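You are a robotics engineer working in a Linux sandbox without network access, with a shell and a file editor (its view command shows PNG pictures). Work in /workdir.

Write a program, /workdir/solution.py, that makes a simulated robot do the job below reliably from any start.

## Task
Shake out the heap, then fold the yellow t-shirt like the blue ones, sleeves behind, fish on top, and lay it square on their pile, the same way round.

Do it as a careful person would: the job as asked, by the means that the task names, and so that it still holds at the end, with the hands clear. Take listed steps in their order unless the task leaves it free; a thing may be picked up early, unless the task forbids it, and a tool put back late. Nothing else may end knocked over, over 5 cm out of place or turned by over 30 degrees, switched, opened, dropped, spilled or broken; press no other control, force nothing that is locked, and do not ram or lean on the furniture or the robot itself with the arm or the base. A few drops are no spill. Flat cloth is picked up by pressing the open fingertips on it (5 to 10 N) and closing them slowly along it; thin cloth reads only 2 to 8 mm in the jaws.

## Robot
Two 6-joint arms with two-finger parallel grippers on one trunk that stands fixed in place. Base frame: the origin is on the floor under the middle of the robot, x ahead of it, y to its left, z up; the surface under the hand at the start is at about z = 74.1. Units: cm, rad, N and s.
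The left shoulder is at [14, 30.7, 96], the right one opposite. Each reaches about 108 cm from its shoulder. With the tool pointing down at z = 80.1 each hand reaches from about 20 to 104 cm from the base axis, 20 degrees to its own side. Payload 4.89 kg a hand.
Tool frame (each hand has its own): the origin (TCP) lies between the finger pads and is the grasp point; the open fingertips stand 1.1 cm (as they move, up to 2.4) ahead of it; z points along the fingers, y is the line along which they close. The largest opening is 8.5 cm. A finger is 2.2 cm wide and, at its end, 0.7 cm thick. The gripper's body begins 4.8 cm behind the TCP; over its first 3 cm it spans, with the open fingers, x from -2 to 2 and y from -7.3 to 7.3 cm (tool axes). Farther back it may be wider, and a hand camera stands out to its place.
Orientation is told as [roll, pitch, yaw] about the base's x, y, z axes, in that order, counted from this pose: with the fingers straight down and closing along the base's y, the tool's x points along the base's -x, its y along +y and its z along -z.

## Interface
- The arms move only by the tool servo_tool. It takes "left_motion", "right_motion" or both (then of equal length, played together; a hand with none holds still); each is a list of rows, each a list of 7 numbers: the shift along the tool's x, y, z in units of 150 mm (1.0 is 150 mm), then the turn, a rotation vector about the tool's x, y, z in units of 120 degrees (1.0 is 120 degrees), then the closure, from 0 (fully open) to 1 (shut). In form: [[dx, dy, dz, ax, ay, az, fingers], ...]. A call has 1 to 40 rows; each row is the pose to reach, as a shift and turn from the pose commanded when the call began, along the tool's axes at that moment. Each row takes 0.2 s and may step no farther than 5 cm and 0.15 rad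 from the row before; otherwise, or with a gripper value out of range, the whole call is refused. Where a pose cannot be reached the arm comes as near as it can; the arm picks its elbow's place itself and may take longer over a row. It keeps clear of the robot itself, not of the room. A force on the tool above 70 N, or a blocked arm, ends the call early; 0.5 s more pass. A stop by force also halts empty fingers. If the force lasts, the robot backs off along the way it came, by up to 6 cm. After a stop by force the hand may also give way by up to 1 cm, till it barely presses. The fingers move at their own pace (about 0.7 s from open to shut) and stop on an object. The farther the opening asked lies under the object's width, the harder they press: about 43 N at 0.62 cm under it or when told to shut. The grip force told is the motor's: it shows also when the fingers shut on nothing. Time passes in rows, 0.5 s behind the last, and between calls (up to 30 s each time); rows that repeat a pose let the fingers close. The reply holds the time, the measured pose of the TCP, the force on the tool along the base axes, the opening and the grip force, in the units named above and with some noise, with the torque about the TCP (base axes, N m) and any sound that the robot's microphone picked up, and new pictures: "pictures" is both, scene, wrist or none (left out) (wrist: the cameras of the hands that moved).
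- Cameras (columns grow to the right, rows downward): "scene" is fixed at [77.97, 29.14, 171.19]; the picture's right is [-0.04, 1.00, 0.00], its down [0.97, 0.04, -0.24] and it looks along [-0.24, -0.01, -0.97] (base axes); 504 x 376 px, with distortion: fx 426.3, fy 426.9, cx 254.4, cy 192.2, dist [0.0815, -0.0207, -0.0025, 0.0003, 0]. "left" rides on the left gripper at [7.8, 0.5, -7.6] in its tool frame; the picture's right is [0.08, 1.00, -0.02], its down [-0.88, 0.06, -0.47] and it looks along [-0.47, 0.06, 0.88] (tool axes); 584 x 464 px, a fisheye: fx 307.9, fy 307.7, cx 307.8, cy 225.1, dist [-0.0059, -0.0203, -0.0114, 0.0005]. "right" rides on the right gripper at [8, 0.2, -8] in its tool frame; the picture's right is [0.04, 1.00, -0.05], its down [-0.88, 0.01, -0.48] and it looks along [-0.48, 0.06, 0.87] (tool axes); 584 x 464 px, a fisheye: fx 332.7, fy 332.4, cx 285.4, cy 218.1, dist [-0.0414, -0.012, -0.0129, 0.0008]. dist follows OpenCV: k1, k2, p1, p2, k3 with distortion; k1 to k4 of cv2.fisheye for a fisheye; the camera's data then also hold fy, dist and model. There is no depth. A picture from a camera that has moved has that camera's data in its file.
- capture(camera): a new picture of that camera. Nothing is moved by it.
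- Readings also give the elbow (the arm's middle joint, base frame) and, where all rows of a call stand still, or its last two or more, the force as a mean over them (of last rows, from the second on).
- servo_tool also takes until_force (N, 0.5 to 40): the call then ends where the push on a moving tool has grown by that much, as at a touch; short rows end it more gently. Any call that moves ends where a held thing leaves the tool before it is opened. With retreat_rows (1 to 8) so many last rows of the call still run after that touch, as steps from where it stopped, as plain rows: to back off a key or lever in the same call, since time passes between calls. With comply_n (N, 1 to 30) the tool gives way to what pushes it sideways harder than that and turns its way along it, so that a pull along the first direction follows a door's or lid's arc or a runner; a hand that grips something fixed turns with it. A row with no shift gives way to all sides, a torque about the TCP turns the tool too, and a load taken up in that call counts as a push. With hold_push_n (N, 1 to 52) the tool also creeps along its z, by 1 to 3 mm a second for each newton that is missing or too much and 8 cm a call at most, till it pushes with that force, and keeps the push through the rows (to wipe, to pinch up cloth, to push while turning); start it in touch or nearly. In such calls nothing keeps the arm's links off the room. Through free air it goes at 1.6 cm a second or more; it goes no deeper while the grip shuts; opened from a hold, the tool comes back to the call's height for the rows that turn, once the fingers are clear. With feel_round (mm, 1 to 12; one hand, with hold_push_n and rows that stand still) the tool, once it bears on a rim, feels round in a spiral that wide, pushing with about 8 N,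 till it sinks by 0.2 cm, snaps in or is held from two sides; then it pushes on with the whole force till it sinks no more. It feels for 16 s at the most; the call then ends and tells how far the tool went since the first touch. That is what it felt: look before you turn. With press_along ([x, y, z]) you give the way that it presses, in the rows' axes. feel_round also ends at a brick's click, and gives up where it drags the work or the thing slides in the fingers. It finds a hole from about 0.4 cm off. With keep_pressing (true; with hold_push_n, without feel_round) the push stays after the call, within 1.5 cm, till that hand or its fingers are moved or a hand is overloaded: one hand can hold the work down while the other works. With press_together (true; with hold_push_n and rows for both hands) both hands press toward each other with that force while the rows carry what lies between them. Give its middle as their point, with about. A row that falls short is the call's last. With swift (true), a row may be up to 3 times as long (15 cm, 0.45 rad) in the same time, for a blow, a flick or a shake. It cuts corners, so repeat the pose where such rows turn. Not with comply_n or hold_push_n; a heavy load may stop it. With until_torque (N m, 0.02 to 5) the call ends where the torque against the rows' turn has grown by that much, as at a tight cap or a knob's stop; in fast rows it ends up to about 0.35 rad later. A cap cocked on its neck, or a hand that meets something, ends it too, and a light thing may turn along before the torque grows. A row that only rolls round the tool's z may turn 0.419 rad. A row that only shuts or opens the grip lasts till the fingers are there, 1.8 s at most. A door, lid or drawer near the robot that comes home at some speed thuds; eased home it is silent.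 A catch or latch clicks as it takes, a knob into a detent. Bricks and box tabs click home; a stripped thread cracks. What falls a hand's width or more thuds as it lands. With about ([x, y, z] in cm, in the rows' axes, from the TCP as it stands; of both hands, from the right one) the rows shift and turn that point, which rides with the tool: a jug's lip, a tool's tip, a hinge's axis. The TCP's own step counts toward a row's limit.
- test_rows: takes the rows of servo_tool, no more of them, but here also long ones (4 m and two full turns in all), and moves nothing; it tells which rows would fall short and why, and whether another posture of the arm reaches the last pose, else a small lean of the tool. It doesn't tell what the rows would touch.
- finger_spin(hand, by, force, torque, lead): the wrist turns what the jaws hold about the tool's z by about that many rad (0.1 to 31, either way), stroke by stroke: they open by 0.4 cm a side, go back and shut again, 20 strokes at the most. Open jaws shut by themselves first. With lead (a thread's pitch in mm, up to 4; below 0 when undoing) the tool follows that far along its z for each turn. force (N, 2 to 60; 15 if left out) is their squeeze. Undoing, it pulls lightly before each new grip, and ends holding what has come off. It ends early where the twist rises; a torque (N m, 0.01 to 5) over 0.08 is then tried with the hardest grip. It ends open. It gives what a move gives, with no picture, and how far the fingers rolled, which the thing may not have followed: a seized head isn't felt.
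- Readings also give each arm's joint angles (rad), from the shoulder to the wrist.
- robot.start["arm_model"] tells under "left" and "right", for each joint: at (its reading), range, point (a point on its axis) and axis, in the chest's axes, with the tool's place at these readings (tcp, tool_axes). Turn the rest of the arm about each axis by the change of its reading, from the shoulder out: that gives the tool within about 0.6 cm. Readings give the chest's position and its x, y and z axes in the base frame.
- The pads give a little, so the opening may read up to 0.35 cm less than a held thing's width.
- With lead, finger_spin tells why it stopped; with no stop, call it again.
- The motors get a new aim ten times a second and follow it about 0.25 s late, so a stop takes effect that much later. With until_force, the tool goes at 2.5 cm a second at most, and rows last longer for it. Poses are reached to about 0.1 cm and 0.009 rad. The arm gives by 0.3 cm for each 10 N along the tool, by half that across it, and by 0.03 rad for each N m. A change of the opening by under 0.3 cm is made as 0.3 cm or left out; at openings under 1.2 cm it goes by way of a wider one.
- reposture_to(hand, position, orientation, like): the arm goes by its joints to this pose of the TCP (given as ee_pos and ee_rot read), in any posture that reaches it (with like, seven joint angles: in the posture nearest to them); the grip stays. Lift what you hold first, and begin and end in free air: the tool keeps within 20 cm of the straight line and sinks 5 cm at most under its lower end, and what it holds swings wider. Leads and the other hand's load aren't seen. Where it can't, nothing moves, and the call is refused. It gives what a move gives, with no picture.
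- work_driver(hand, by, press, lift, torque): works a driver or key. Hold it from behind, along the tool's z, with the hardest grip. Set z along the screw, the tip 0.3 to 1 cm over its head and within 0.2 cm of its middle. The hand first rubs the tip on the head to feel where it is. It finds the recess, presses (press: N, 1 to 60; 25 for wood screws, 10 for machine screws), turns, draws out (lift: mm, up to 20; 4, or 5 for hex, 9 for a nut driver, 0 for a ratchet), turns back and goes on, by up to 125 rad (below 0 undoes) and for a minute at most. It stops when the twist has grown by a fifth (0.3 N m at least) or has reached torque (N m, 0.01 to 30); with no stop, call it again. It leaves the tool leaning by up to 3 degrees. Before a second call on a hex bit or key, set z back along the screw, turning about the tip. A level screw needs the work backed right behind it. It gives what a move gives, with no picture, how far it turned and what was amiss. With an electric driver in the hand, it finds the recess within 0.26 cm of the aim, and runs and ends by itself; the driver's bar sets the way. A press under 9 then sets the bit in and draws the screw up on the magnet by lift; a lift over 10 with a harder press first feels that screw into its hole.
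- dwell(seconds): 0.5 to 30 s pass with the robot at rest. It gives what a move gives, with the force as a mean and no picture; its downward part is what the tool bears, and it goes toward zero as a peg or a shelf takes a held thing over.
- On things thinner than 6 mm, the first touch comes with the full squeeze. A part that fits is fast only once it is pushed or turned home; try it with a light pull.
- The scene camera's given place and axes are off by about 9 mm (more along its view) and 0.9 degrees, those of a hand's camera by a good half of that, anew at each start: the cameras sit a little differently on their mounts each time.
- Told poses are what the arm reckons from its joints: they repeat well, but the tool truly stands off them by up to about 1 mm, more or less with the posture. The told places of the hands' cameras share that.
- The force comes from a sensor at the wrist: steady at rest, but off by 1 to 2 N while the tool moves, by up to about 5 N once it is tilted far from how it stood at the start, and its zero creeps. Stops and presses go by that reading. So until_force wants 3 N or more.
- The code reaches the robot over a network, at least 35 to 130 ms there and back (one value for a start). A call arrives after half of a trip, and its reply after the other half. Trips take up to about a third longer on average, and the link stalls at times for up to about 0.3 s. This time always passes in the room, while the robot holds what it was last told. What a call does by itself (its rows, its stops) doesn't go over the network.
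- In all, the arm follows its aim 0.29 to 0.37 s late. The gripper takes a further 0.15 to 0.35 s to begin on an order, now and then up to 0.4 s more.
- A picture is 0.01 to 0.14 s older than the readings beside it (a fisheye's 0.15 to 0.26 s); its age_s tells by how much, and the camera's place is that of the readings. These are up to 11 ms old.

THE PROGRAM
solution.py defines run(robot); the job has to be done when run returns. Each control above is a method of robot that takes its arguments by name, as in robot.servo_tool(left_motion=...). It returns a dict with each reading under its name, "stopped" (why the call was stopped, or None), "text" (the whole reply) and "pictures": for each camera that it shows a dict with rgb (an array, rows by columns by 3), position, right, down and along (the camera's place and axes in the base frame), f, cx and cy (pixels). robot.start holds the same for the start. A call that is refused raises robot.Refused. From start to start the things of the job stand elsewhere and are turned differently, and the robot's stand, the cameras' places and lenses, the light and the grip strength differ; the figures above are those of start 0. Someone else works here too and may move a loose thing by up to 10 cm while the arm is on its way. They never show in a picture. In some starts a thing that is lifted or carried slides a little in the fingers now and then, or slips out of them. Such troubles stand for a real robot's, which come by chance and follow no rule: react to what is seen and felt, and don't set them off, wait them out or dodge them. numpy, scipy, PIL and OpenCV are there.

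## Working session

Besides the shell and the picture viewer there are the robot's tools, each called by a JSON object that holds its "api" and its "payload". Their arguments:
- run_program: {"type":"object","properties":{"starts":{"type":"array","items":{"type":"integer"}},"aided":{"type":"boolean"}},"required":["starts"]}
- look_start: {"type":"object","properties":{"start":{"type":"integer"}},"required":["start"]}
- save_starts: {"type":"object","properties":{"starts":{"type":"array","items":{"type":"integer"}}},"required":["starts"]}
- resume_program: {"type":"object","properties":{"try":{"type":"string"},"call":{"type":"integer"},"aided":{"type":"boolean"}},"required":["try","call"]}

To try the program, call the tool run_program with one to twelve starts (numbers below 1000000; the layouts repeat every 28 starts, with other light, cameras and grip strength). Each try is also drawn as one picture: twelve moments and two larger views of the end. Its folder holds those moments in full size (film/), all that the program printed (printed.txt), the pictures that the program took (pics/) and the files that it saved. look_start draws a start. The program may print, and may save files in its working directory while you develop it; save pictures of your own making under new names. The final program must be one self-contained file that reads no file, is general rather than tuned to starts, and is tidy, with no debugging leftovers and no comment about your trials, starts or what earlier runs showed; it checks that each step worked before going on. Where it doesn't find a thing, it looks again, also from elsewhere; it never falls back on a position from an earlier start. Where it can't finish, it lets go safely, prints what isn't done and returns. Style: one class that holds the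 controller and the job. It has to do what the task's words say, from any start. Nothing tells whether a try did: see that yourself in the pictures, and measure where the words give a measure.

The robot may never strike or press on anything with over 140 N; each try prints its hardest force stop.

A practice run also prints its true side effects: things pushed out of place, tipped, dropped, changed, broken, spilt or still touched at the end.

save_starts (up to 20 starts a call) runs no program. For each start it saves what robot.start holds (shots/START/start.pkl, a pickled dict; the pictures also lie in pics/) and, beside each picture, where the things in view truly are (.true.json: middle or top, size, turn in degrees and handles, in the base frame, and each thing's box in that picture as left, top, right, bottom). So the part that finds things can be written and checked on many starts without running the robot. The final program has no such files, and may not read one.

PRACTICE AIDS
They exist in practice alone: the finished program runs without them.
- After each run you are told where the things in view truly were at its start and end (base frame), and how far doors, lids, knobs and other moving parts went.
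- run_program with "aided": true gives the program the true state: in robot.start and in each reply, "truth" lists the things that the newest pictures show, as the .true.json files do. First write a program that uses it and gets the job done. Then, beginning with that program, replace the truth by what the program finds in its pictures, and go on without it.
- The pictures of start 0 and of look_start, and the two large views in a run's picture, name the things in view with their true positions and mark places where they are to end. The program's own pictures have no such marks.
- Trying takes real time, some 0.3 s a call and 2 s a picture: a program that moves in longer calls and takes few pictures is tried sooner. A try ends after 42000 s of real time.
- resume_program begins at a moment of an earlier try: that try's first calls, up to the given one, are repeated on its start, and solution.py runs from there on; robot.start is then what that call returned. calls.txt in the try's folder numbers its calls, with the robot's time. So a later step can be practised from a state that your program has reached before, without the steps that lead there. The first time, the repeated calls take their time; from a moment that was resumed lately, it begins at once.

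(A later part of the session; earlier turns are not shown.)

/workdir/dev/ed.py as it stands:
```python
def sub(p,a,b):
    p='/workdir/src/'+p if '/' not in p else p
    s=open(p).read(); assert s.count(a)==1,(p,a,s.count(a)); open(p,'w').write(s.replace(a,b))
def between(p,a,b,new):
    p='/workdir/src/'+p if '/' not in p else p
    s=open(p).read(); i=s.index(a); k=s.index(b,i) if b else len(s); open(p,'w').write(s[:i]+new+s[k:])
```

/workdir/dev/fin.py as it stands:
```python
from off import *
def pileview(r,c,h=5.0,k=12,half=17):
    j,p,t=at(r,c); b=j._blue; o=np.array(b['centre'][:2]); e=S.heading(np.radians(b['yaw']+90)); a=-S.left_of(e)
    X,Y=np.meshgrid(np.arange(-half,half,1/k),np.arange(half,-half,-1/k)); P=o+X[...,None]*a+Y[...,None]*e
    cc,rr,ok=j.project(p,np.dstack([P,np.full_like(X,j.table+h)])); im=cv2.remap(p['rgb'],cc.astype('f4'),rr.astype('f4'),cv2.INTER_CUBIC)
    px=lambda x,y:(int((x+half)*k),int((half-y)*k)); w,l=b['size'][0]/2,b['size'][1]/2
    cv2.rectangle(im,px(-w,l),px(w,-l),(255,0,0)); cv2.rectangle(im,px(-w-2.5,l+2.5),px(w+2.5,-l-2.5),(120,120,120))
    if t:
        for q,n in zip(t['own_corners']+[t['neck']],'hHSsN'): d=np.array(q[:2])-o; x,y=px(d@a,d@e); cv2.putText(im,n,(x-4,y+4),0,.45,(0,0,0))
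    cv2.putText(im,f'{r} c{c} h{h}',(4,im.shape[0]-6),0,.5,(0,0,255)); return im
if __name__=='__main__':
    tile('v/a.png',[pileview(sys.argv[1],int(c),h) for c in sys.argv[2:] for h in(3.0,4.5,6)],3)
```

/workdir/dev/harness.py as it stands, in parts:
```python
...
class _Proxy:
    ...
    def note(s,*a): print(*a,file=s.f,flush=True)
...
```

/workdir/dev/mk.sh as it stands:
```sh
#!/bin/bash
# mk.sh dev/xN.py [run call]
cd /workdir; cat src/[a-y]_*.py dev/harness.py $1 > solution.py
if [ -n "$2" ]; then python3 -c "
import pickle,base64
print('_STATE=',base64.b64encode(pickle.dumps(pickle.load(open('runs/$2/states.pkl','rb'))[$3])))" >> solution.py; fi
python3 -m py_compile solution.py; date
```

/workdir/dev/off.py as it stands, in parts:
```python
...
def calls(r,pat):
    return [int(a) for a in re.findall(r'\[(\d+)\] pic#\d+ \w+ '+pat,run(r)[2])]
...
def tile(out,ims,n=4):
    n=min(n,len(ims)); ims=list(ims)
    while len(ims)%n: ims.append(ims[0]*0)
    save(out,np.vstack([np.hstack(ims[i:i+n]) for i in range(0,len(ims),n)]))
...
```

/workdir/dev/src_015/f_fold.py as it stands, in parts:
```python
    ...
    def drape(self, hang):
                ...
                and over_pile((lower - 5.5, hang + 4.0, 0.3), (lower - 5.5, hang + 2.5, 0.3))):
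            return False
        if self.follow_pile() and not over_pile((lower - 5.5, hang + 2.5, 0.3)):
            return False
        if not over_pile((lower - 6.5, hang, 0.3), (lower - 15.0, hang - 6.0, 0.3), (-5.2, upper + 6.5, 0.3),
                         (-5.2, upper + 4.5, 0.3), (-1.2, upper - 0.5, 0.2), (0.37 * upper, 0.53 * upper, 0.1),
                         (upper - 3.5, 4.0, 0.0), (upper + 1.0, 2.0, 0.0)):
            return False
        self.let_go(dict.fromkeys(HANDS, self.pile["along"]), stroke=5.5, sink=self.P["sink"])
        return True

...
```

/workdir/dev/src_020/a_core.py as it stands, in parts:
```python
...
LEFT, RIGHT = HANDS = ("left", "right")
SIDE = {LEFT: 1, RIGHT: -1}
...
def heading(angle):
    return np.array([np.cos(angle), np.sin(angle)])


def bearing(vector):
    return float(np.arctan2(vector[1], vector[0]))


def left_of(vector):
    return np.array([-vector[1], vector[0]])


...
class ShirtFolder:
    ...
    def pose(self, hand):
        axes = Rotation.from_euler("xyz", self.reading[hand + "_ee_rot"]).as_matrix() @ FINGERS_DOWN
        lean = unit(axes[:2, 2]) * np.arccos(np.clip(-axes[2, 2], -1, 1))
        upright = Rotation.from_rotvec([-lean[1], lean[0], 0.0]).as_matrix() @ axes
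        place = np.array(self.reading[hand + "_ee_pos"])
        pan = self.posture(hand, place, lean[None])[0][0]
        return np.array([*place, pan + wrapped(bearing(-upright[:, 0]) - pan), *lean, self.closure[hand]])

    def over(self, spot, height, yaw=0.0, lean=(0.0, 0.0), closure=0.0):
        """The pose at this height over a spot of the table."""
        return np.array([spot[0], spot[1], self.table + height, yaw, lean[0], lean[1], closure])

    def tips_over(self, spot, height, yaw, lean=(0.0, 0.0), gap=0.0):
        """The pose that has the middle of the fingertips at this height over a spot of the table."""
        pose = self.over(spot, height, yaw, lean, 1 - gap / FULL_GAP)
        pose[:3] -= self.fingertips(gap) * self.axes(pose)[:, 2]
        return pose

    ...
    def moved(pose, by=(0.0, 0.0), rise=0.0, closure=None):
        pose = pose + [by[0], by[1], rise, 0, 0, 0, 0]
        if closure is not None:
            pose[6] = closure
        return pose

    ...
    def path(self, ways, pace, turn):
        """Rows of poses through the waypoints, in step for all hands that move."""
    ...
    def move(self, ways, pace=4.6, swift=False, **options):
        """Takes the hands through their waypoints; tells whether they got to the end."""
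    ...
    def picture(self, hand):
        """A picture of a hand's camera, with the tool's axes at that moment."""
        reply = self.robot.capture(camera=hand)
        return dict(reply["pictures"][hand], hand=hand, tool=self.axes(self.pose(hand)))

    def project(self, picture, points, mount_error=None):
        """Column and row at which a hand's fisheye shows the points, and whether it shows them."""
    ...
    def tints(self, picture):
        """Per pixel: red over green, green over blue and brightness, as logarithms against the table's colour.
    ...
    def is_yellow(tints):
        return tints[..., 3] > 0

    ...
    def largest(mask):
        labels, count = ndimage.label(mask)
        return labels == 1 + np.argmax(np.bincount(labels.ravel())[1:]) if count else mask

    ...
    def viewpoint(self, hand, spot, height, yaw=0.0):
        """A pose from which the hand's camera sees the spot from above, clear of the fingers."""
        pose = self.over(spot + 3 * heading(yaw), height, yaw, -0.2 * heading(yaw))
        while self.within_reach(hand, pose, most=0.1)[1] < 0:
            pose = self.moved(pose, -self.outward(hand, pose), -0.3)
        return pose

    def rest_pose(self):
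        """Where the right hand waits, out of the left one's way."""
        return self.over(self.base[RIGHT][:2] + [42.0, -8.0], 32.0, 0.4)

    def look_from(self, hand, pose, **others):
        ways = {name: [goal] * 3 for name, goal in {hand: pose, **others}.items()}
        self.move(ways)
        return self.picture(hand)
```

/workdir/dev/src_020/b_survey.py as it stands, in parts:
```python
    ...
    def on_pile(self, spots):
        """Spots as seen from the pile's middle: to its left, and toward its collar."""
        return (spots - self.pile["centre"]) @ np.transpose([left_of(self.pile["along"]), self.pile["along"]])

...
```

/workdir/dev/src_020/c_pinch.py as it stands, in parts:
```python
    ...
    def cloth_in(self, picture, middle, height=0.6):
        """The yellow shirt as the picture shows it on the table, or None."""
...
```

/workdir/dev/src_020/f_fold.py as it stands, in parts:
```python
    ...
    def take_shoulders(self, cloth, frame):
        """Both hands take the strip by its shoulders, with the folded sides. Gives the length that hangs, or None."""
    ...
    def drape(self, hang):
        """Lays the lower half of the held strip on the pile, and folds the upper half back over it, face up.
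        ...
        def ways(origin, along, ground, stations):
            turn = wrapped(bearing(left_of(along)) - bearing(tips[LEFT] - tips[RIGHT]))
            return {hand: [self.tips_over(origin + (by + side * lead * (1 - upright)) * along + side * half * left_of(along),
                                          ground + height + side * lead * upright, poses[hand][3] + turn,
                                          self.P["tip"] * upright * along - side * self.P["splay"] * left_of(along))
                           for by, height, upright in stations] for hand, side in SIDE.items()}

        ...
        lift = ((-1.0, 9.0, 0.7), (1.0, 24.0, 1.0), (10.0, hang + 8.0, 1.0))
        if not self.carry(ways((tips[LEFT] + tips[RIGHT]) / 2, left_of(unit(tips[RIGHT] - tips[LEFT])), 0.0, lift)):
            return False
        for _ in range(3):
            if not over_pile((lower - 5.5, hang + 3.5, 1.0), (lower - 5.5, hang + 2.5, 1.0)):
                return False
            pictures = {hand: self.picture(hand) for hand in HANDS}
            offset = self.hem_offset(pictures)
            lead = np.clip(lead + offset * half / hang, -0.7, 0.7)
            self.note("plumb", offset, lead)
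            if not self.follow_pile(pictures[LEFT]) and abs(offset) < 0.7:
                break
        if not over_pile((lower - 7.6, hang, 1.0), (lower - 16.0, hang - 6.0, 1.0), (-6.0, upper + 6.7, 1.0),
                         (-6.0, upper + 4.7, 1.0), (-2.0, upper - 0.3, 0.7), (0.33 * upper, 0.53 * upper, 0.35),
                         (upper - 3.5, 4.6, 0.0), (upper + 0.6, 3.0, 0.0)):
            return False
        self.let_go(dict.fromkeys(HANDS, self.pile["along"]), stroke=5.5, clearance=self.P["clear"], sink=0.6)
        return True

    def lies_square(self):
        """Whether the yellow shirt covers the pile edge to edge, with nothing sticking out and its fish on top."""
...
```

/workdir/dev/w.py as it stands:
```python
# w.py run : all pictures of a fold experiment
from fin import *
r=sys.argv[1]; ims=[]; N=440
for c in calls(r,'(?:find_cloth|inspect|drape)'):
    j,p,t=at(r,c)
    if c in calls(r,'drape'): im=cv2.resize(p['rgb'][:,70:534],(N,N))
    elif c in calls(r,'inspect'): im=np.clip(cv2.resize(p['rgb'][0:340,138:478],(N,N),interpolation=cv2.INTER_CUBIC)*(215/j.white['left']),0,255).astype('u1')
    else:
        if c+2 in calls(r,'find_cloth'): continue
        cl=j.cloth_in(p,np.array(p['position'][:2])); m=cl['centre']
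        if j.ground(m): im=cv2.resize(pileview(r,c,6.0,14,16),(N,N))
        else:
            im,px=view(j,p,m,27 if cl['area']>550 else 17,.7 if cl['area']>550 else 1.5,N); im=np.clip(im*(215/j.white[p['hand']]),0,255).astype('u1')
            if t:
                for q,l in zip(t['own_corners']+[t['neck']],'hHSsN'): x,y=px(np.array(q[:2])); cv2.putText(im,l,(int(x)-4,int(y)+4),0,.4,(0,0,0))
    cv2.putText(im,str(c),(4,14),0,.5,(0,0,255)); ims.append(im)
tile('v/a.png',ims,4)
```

View /workdir/v/a.png

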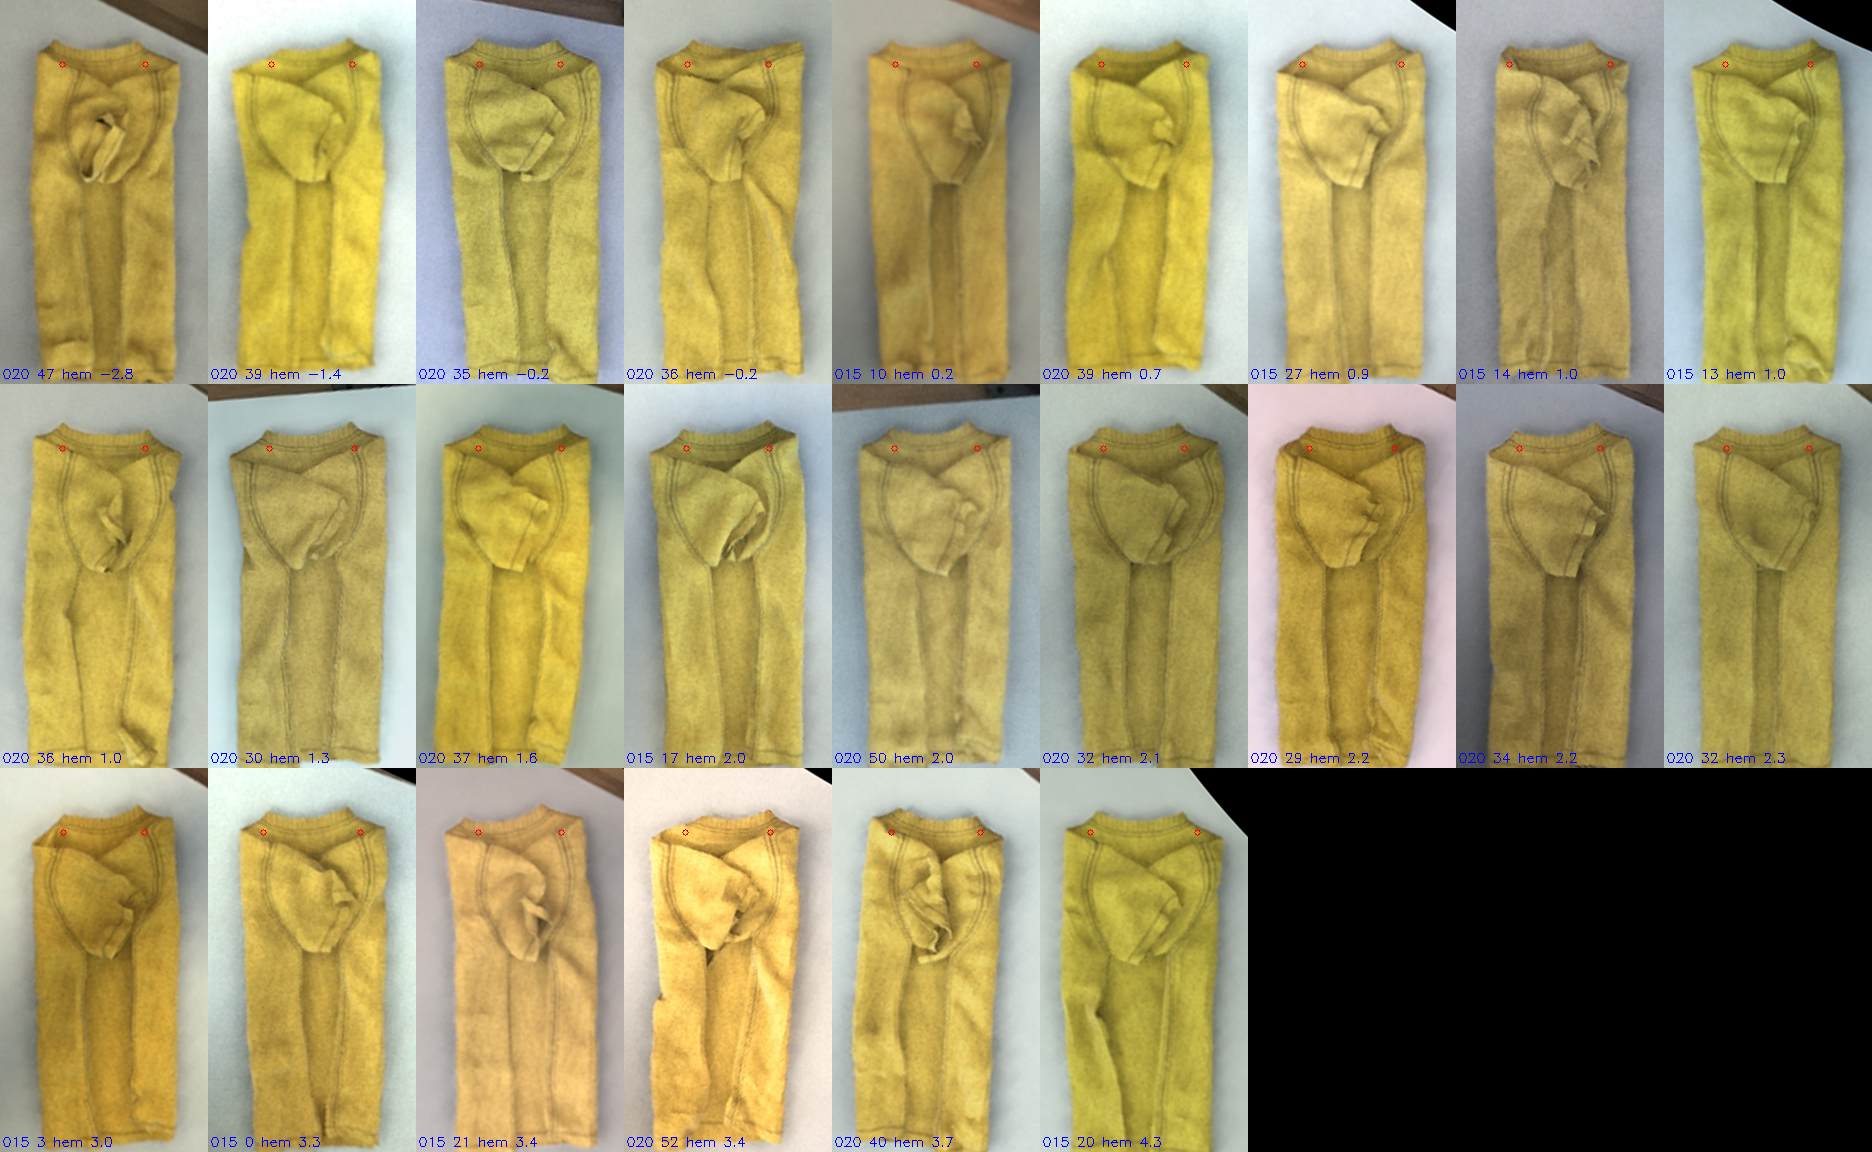

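```bash
cd /workdir; cat > dev/xb.py <<'EOF'
_CAP=5400
class Base(ShirtFolder):
    def inspect(s,c,z=0):
        for yaw in (-1.5,1.5):
            y=bearing(s.pile['along'])+yaw; s.look_from(LEFT,s.over(c-14*heading(y),z+13,y,0.85*heading(y)))
        s.move({LEFT:s.moved(s.pose(LEFT),rise=15)})
    def stereo(s):
        e=s.pile['along']; l=left_of(e)
        for d in (0*e,-7*e,7*l,-7*l): s.look_from(LEFT,s.viewpoint(LEFT,s.pile['centre']+d-e,21,bearing(e)),right=s.rest_pose())
    def tell(s,w):
        t=s.robot.truth; s.note('ERR',w,'top',round(t['top_z']-s.table,1),'centre',s.on_pile(np.array(t['centre'][:2])).round(1),'hHSs',s.on_pile(np.array(t['own_corners'])[:,:2]).round(1).tolist(),'neck',s.on_pile(np.array(t['neck'][:2])).round(1), 'blue',s.robot.blue['centre'],s.robot.blue['yaw'])
    def judge(s,w):
        s.lies_square(); s.tell(w); s.stereo(); s.inspect(s.pile['centre'],4)
EOF
cat > dev/x5.py <<'EOF'
class Dev(Base):
    def at(s,hand,across,along,height,gap):
        e=s.pile['along']; l=SIDE[hand]*left_of(e)
        return s.tips_over(s.pile['centre']+along*e+across*l,s.pile['height']+height,bearing(-l),-0.4*l,gap)
    def smooth(s):
        s.move({h:s.at(h,5,-2,9,3) for h in HANDS})
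        for holder,stroker in ((LEFT,RIGHT),(RIGHT,LEFT)):
            s.move({holder:[s.at(holder,5,-5,7,3),s.at(holder,5,-5,3.5,3)],stroker:s.at(stroker,4,0,6,3)})
            s.move({holder:s.at(holder,5,-5,0.3,3)},pace=0.4,until_force=7)
            for w in ((4,0,3.2,3),(5,3.5,2.6,3),(6,7,2.2,3),(7,11,1.5,3),(7.5,13,1.5,3)): s.move({stroker:s.at(stroker,*w)},pace=2.0)
            s.move({h:s.moved(s.pose(h),rise=7) for h in HANDS})
    def dev(s):
        s.judge('before'); s.smooth(); s.judge('after')
EOF
dev/mk.sh "dev/xb.py dev/x5.py" 020_start52 144
cat > dev/hm.py <<'EOF'
# hm.py runs... : stereo height maps
from fin import *
from scipy import ndimage as nd
def hmap(r,cs):
    V=[at(r,c) for c in cs]; j=V[0][0]; e=j.pile['along']; a=-S.left_of(e); o=j.pile['centre']
    X,Y=np.meshgrid(np.arange(-14,14,.1),np.arange(14,-14,-.1)); P=o+X[...,None]*a+Y[...,None]*e
    hs=np.arange(0,6.01,.1); C=[]; G=[np.log(p['rgb'][...,:2].astype('f4').mean(2)+5) for _,p,_ in V]
    def warp(p,g,h):
        cc,rr,ok=j.project(p,np.dstack([P,j.table+4.2+h+0*X])); return cv2.remap(g,cc.astype('f4'),rr.astype('f4'),cv2.INTER_LINEAR)
    B=lambda x,s:cv2.GaussianBlur(x,(0,0),s)
    for h in hs:
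        I=[warp(p,g,h) for (_,p,_),g in zip(V,G)]; I=[B(i,.7)-B(i,4) for i in I]; I=[i/np.sqrt(B(i*i,3)+1e-5) for i in I]
        C.append(B(np.var(I,0),5))
    H=nd.median_filter(hs[np.argmin(C,0)],7); p=V[0][1]
    rgb=warp(p,p['rgb'],B(H,3)); T=warp(p,j.tints(p),B(H,3)); m=nd.binary_erosion(nd.binary_fill_holes(j.largest(j.is_yellow(T))),iterations=6)
    return H,m,rgb
if __name__=='__main__':
  ims=[]; N=400
  for r in sys.argv[1:]:
    cs=calls(r,'stereo'); ins=calls(r,'inspect')
    for k in range(0,len(cs),4):
        H,m,rgb=hmap(r,cs[k:k+4]); j=at(r,cs[k])[0]
        mi=nd.binary_erosion(m,iterations=8); sl=np.hypot(*np.gradient(nd.gaussian_filter(H,4),.1))[mi]
        txt='p5 %.1f p50 %.1f p95 %.1f sd %.2f slope %.2f >30: %.2f'%(*np.percentile(H[mi],[5,50,95]),H[mi].std(),sl.mean(),(sl>.577).mean()); print(r,txt)
        col=cv2.applyColorMap(np.clip((H-.5)/4*255,0,255).astype('u1'),cv2.COLORMAP_TURBO)[...,::-1]*m[...,None].astype('u1')
        im=pileview(r,cs[k],6.6,14,14); ims+=[cv2.resize(im,(N,N)),cv2.resize(col,(N,N))]
        for c in ins[k//2:k//2+2]:
            p=at(r,c)[1]; ims.append(cv2.resize(p['rgb'][0:340,138:478][::-1,::-1],(N,N),interpolation=cv2.INTER_CUBIC))
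  tile('v/a.png',ims,4)
EOF
```

```text
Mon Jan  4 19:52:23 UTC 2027
```

{"api": "resume_program", "payload": {"try": "020_start52", "call": 144, "aided": true}}

```text
start 52: the program ran to its end; ended at 346 s after 16 calls; force stops 0; side effects: none; picture: runs/021_start52/film.png
truly, at the start (base frame, cm): yellow t-shirt middle [69.3, 42.7, 77.8], its own corners (two of the hem, then the upper outer ends) [[67.4, 44.1, 74.4], [68.8, 38.7, 74.4], [77.0, 41.5, 77.2], [61.9, 42.0, 74.3]], the middle of its top edge [71.1, 38.2, 75.9], 16% lying open; folded blue t-shirt middle [60.7, 5.6, 77.3], turned -96.0 degrees; folded blue t-shirt middle [61.7, 5.4, 75.2], turned -98.0 degrees
truly, at the end (base frame, cm): yellow t-shirt middle [60.3, 5.1, 79.7], its own corners (two of the hem, then the upper outer ends) [[68.0, 4.8, 78.5], [66.0, 0.3, 78.5], [64.0, 9.6, 80.8], [63.3, 3.7, 79.8]], the middle of its top edge [71.6, 3.8, 78.5], 27% lying open; folded blue t-shirt middle [60.7, 5.6, 77.3], turned -96.0 degrees; folded blue t-shirt middle [61.7, 5.4, 75.2], turned -98.0 degrees; sewing basket middle [95.3, 3.0, 77.7], turned 84.0 degrees
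EXC elf.path(ways, pace, 0.4 if swift else 0.135)
  File "solution.py", line 169, in path
    goal = ways[hand][leg]
           ~~~~~~~~~~^^^^^
IndexError: index 1 is out of bounds for axis 0 with size 1
```

```bash
cd /workdir; sed -i 's/stroker:s.at(stroker,4,0,6,3)})/stroker:[s.at(stroker,4,0,6,3)]*2})/' dev/x5.py; dev/mk.sh "dev/xb.py dev/x5.py" 020_start52 144
```

```text
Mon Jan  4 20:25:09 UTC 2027
```

{"api": "resume_program", "payload": {"try": "020_start52", "call": 144, "aided": true}}

```text
start 52: the program ran to its end; ended at 390 s after 47 calls; force stops 0; side effects: none; picture: runs/022_start52/film.png
truly, at the start (base frame, cm): yellow t-shirt middle [69.3, 42.7, 77.8], its own corners (two of the hem, then the upper outer ends) [[67.4, 44.1, 74.4], [68.8, 38.7, 74.4], [77.0, 41.5, 77.2], [61.9, 42.0, 74.3]], the middle of its top edge [71.1, 38.2, 75.9], 16% lying open; folded blue t-shirt middle [60.7, 5.6, 77.3], turned -96.0 degrees; folded blue t-shirt middle [61.7, 5.4, 75.2], turned -98.0 degrees
truly, at the end (base frame, cm): yellow t-shirt middle [61.8, 5.2, 79.7], its own corners (two of the hem, then the upper outer ends) [[68.1, 4.8, 78.5], [66.2, 0.3, 78.5], [65.5, 9.5, 80.7], [63.8, 3.6, 80.1]], the middle of its top edge [71.5, 3.5, 78.5], 27% lying open; folded blue t-shirt middle [60.7, 5.6, 77.3], turned -96.0 degrees; folded blue t-shirt middle [61.7, 5.4, 75.2], turned -98.0 degrees
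```

```bash
cd /workdir; grep -E "ERR|STACK|smooth|TEXT" runs/022_start52/log.txt | cut -c1-200; python3 dev/hm.py 022_start52
```

```text
STACKED [[1.0, -0.3], [-0.2, 0.7]] [[0.5, 0.3], [0.4, 1.3]] fill 0.89 bare 0.0 fish 0.85 [ 1.  -0.6] {'name': 'yellow t-shirt', 'centre': [60.3, 5.1, 79.7], 'corners': [[50.4, -3.7, 79.4], [69.8, -3.7
ERR before top 8.0 centre [-0.6 -0.3] hHSs [[-0.3, 7.4], [-5.0, 5.8], [4.2, 3.1], [-1.8, 2.8]] neck [-1.1 11.1] blue [60.7, 5.6, 77.3] -96.0
[16] smooth<dev rows=25 t=346.0 real=31 | l [59.0, 11.7, 89.6] Fz -0.5 gap 2.97 | r [58.0, 0.0, 89.7] Fz 0.2 gap 2.88 
[17] smooth<dev rows=2 t=347.1 real=34 | l [56.1, 11.9, 84.0] Fz -0.3 gap 2.97 | r [60.3, 0.8, 86.6] Fz -0.3 gap 2.88 
[18] smooth<dev rows=8 t=349.3 real=64 | l [56.1, 12.0, 81.8] Fz 3.4 gap 3.0 STOP stopped in row 8 (left hand): the force on the tool changed by as much as was asked; the commanded pose now lies on th
[19] smooth<dev rows=2 t=350.4 real=81 | r [60.2, 0.8, 83.8] Fz 0.0 gap 2.88 
[20] smooth<dev rows=2 t=351.5 real=99 | r [63.6, -0.4, 83.1] Fz 0.0 gap 2.88 
[21] smooth<dev rows=2 t=352.5 real=118 | r [67.1, -1.8, 82.8] Fz 0.5 gap 2.91 
[22] smooth<dev rows=3 t=353.8 real=143 | r [71.1, -3.0, 82.1] Fz 0.2 gap 2.91 
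[23] smooth<dev rows=1 t=354.8 real=168 | r [72.9, -3.6, 82.1] Fz 0.1 gap 2.88 
[24] smooth<dev rows=2 t=355.9 real=186 | l [56.1, 12.0, 88.8] Fz -0.6 gap 2.97 | r [72.9, -3.6, 89.1] Fz 0.2 gap 2.88 
[25] smooth<dev rows=5 t=357.7 real=195 | l [60.9, 10.6, 86.5] Fz -0.9 gap 2.97 | r [55.2, 0.2, 84.0] Fz -0.2 gap 2.88 
[26] smooth<dev rows=8 t=360.0 real=238 | r [55.2, 0.2, 81.8] Fz 2.8 gap 2.91 STOP stopped in row 8 (right hand): the force on the tool changed by as much as was asked; the commanded pose now lies on 
[27] smooth<dev rows=2 t=361.1 real=258 | l [61.0, 10.6, 83.8] Fz -0.6 gap 3.0 
[28] smooth<dev rows=2 t=362.1 real=281 | l [64.6, 11.4, 83.1] Fz -0.6 gap 2.97 
[29] smooth<dev rows=2 t=363.2 real=303 | l [68.1, 12.0, 82.8] Fz -0.5 gap 2.97 
[30] smooth<dev rows=3 t=364.5 real=332 | l [72.1, 12.7, 82.0] Fz -0.3 gap 3.0 
[31] smooth<dev rows=2 t=365.6 real=350 | l [74.2, 13.2, 82.1] Fz -0.7 gap 2.97 
[32] smooth<dev rows=2 t=366.7 real=360 | l [74.2, 13.2, 89.1] Fz -0.9 gap 2.97 | r [55.1, 0.2, 88.7] Fz 0.0 gap 2.88 
STACKED [[1.1, -2.0], [-0.1, 2.5]] [[0.8, 0.8], [0.5, 1.3]] fill 0.87 bare 3.0 fish 0.83 [5.  0.2] {'name': 'yellow t-shirt', 'centre': [61.8, 5.2, 79.7], 'corners': [[51.5, -3.6, 80.2], [72.5, -2.8, 
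ERR after top 8.0 centre [-0.4  1.2] hHSs [[-0.3, 7.5], [-4.9, 6.0], [4.2, 4.6], [-1.8, 3.3]] neck [-1.4 11. ] blue [60.7, 5.6, 77.3] -96.0
022_start52 p5 1.3 p50 2.2 p95 3.2 sd 0.68 slope 0.39 >30: 0.16
022_start52 p5 1.3 p50 2.3 p95 3.4 sd 0.71 slope 0.37 >30: 0.18
```

View /workdir/v/a.png

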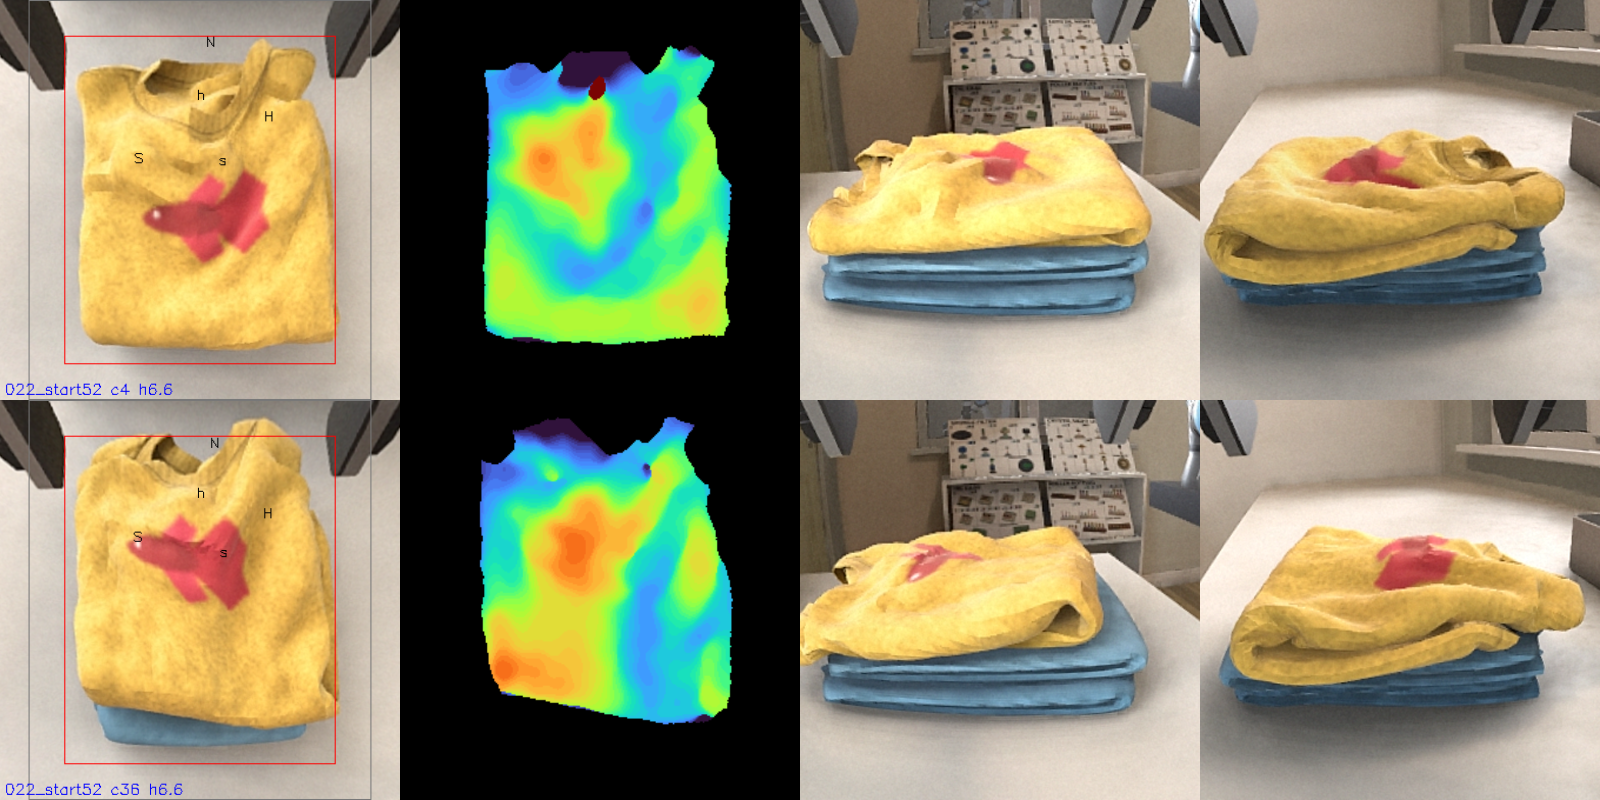

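```bash
cd /workdir; python3 - <<'EOF'
import sys; sys.path.insert(0,'dev')
from ed import *
sub('f_fold.py','''self.P["tip"] * upright * along - side''','''np.interp(upright, [0.0, 0.7], [self.P["end"], self.P["tip"]]) * along - side''')
sub('f_fold.py','''(upper + 0.6, 3.0, 0.0)''','''(upper + self.P["pull"], self.P["low"], 0.0)''')
sub('f_fold.py','''(upper - 3.5, 4.6, 0.0)''','''(upper - 3.5, 4.6, 0.12)''')
sub('f_fold.py','''sink=0.6)''','''sink=self.P["sink"])''')
from off import *
j,p,t=at('020_start52',130); print(j._blue)
EOF
cat > dev/x6.py <<'EOF'
P0=dict(fy=7.0,fy2=7.0,fc=1.1,sc=0.2,sa=0.58,hold=5.4,half=5.4,splay=0.4,clear=0.8,tip=0.3,end=0.0,pull=0.6,low=3.0,sink=0.6)
class Dev(Base):
    def dev(s):
        s.P=dict(P0,**VAR)
        p=s.picture(LEFT); cl=s.cloth_in(p,np.array(p['position'][:2]),1.0)
        u=np.linalg.svd(cl['spots']-cl['centre'],full_matrices=False)[2][0]; u*=-np.sign(u@s.ahead)
        frame=np.array([*(cl['centre']-20.5*u),bearing(u),1.0])
        s.drape(s.take_shoulders(cl,frame)); s.judge('end')
EOF
echo "VAR=dict(end=-0.55,clear=0.0,sink=0.3)" > dev/var.py; dev/mk.sh "dev/xb.py dev/var.py dev/x6.py" 020_start52 130
```

```text
{'name': 'folded blue t-shirt', 'centre': [60.7, 5.6, 77.3], 'size': [18.9, 22.9, 2.1], 'yaw': -96.0, 'tilt': 0, 'foot_top_z': [76.3, 78.4]}
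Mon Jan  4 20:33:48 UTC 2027
```

{"api": "resume_program", "payload": {"try": "020_start52", "call": 130, "aided": true}}

```text
start 52: the program ran to its end; ended at 342 s after 30 calls; force stops 0; side effects: none; picture: runs/023_start52/film.png
truly, at the start (base frame, cm): yellow t-shirt middle [69.3, 42.7, 77.8], its own corners (two of the hem, then the upper outer ends) [[67.4, 44.1, 74.4], [68.8, 38.7, 74.4], [77.0, 41.5, 77.2], [61.9, 42.0, 74.3]], the middle of its top edge [71.1, 38.2, 75.9], 16% lying open; folded blue t-shirt middle [60.7, 5.6, 77.3], turned -96.0 degrees; folded blue t-shirt middle [61.7, 5.4, 75.2], turned -98.0 degrees
truly, at the end (base frame, cm): yellow t-shirt middle [59.8, 5.3, 80.0], its own corners (two of the hem, then the upper outer ends) [[65.9, 4.6, 78.5], [65.8, 1.4, 78.5], [61.0, 8.5, 81.0], [64.2, 6.5, 81.1]], the middle of its top edge [70.4, 4.5, 78.5], 26% lying open; folded blue t-shirt middle [60.7, 5.6, 77.3], turned -96.0 degrees; folded blue t-shirt middle [61.7, 5.4, 75.2], turned -98.0 degrees
```

```bash
cd /workdir; grep -E "ERR|STACK|over_pile|plumb|TEXT" runs/023_start52/log.txt | cut -c1-200; python3 dev/hm.py 021_start52 023_start52
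```

```text
[5] over_pile<drape rows=11 t=307.8 real=157 | l [63.0, 12.0, 118.4] Fz -0.3 gap 0.45 | r [62.1, -1.0, 118.5] Fz -0.3 gap 0.59 
plumb 3.9309681756002606 0.6247991958546661
[8] over_pile<drape rows=2 t=309.9 real=183 | l [63.1, 12.0, 119.1] Fz -0.5 gap 0.45 | r [62.1, -0.9, 117.8] Fz 0.3 gap 0.59 
plumb 1.70721371158817 0.7
[11] over_pile<drape rows=2 t=311.2 real=200 | l [63.0, 12.1, 119.1] Fz -0.1 gap 0.45 | r [62.1, -1.0, 117.7] Fz 0.2 gap 0.59 
plumb 1.9216115655450619 0.7
[14] over_pile<drape rows=19 t=315.9 real=276 | l [69.2, 11.5, 83.3] Fz -1.0 gap 0.45 | r [66.8, -1.3, 83.4] Fz 0.0 gap 0.59 
STACKED [[2.0, -0.0], [-0.2, -0.8]] [[1.8, 0.4], [0.3, 0.6]] fill 0.86 bare 0.0 fish 0.81 [ 0.1 -0.3] {'name': 'yellow t-shirt', 'centre': [59.8, 5.3, 80.0], 'corners': [[51.3, -5.0, 79.7], [69.6, -2.
ERR end top 9.1 centre [-0.4 -0.8] hHSs [[-0.7, 5.4], [-3.9, 5.5], [2.8, 0.2], [1.1, 3.5]] neck [-0.4  9.9] blue [60.7, 5.6, 77.3] -96.0
021_start52 p5 1.3 p50 2.2 p95 3.2 sd 0.64 slope 0.35 >30: 0.15
023_start52 p5 1.3 p50 2.7 p95 3.8 sd 0.79 slope 0.41 >30: 0.19
```

View /workdir/v/a.png

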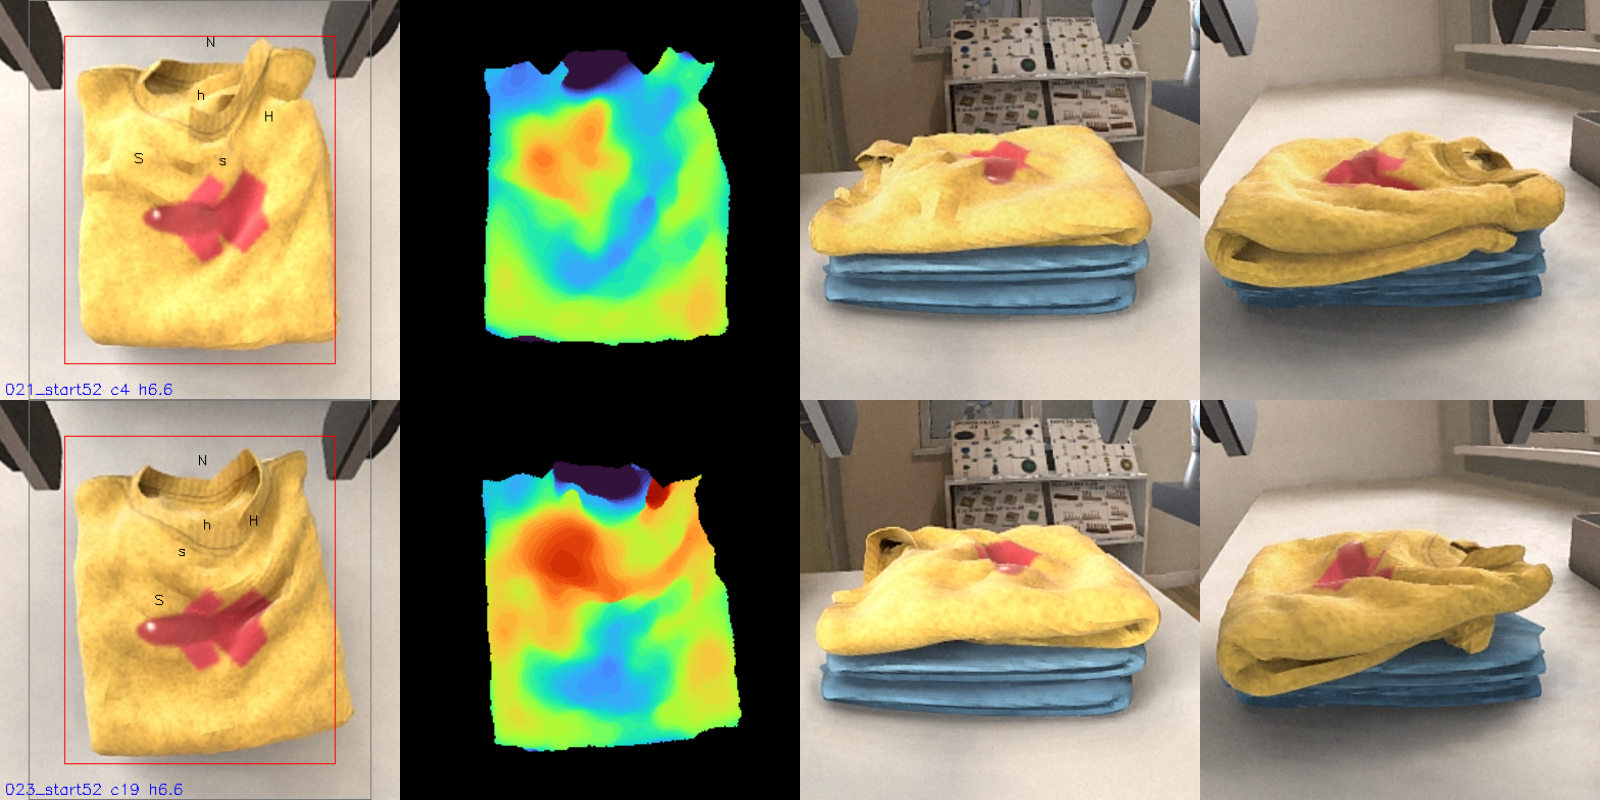

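```bash
cd /workdir; python3 - <<'EOF'
import sys; sys.path.insert(0,'dev')
from ed import *
sub('f_fold.py','''hang, -0.7, 0.7)''','''hang, -self.P["lead"], self.P["lead"])''')
sub('/workdir/dev/x6.py','sink=0.6)','sink=0.6,lead=0.7)')
EOF
cat > dev/res.sh <<'EOF'
#!/bin/bash
cd /workdir; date; for r in "$@"; do grep -E "ERR|STACK|plumb|TEXT|Error" runs/$r/log.txt | sed "s/{'name.*//" | cut -c1-200; grep -B1 "let_go<drape" runs/$r/log.txt | head -1| cut -c1-170; done; python3 dev/hm.py "$@"
EOF
chmod +x dev/res.sh; echo "VAR=dict(lead=0.0)" > dev/var.py; dev/mk.sh "dev/xb.py dev/var.py dev/x6.py" 020_start52 130
```

```text
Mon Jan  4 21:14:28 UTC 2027
```

{"api": "resume_program", "payload": {"try": "020_start52", "call": 130, "aided": true}}

```text
start 52: the program ran to its end; ended at 343 s after 30 calls; force stops 0; side effects: none; picture: runs/024_start52/film.png
truly, at the start (base frame, cm): yellow t-shirt middle [69.3, 42.7, 77.8], its own corners (two of the hem, then the upper outer ends) [[67.4, 44.1, 74.4], [68.8, 38.7, 74.4], [77.0, 41.5, 77.2], [61.9, 42.0, 74.3]], the middle of its top edge [71.1, 38.2, 75.9], 16% lying open; folded blue t-shirt middle [60.7, 5.6, 77.3], turned -96.0 degrees; folded blue t-shirt middle [61.7, 5.4, 75.2], turned -98.0 degrees
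truly, at the end (base frame, cm): yellow t-shirt middle [60.2, 4.6, 79.8], its own corners (two of the hem, then the upper outer ends) [[66.2, 3.8, 78.5], [65.7, -2.5, 78.5], [63.9, 9.4, 81.1], [63.9, 6.0, 80.6]], the middle of its top edge [68.1, 5.2, 81.2], 26% lying open; folded blue t-shirt middle [60.7, 5.6, 77.3], turned -96.0 degrees; folded blue t-shirt middle [61.7, 5.4, 75.2], turned -98.0 degrees
```

```bash
cd /workdir; dev/res.sh 024_start52; cp v/a.png v/b.png; python3 dev/w.py 023_start52
```

```text
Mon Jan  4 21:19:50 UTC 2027
plumb 4.495955768424149 0.0
plumb 4.374721875682234 0.0
plumb 4.374721875682234 0.0
STACKED [[2.0, -0.6], [0.4, -0.3]] [[0.6, 0.3], [1.5, 1.4]] fill 0.84 bare 0.0 fish 0.85 [ 0.6 -0.7] 
ERR end top 9.0 centre [-1.1 -0.3] hHSs [[-1.5, 5.7], [-7.8, 5.7], [4.0, 3.0], [0.6, 3.3]] neck [0.1 7.5] blue [60.7, 5.6, 77.3] -96.0
[14] over_pile<drape rows=16 t=316.2 real=228 | l [67.1, 12.0, 83.6] Fz -0.5 gap 0.45 | r [66.3, -1.5, 83.6] Fz 1.0 gap 0.64 
024_start52 p5 1.5 p50 2.4 p95 3.6 sd 0.63 slope 0.40 >30: 0.22
```

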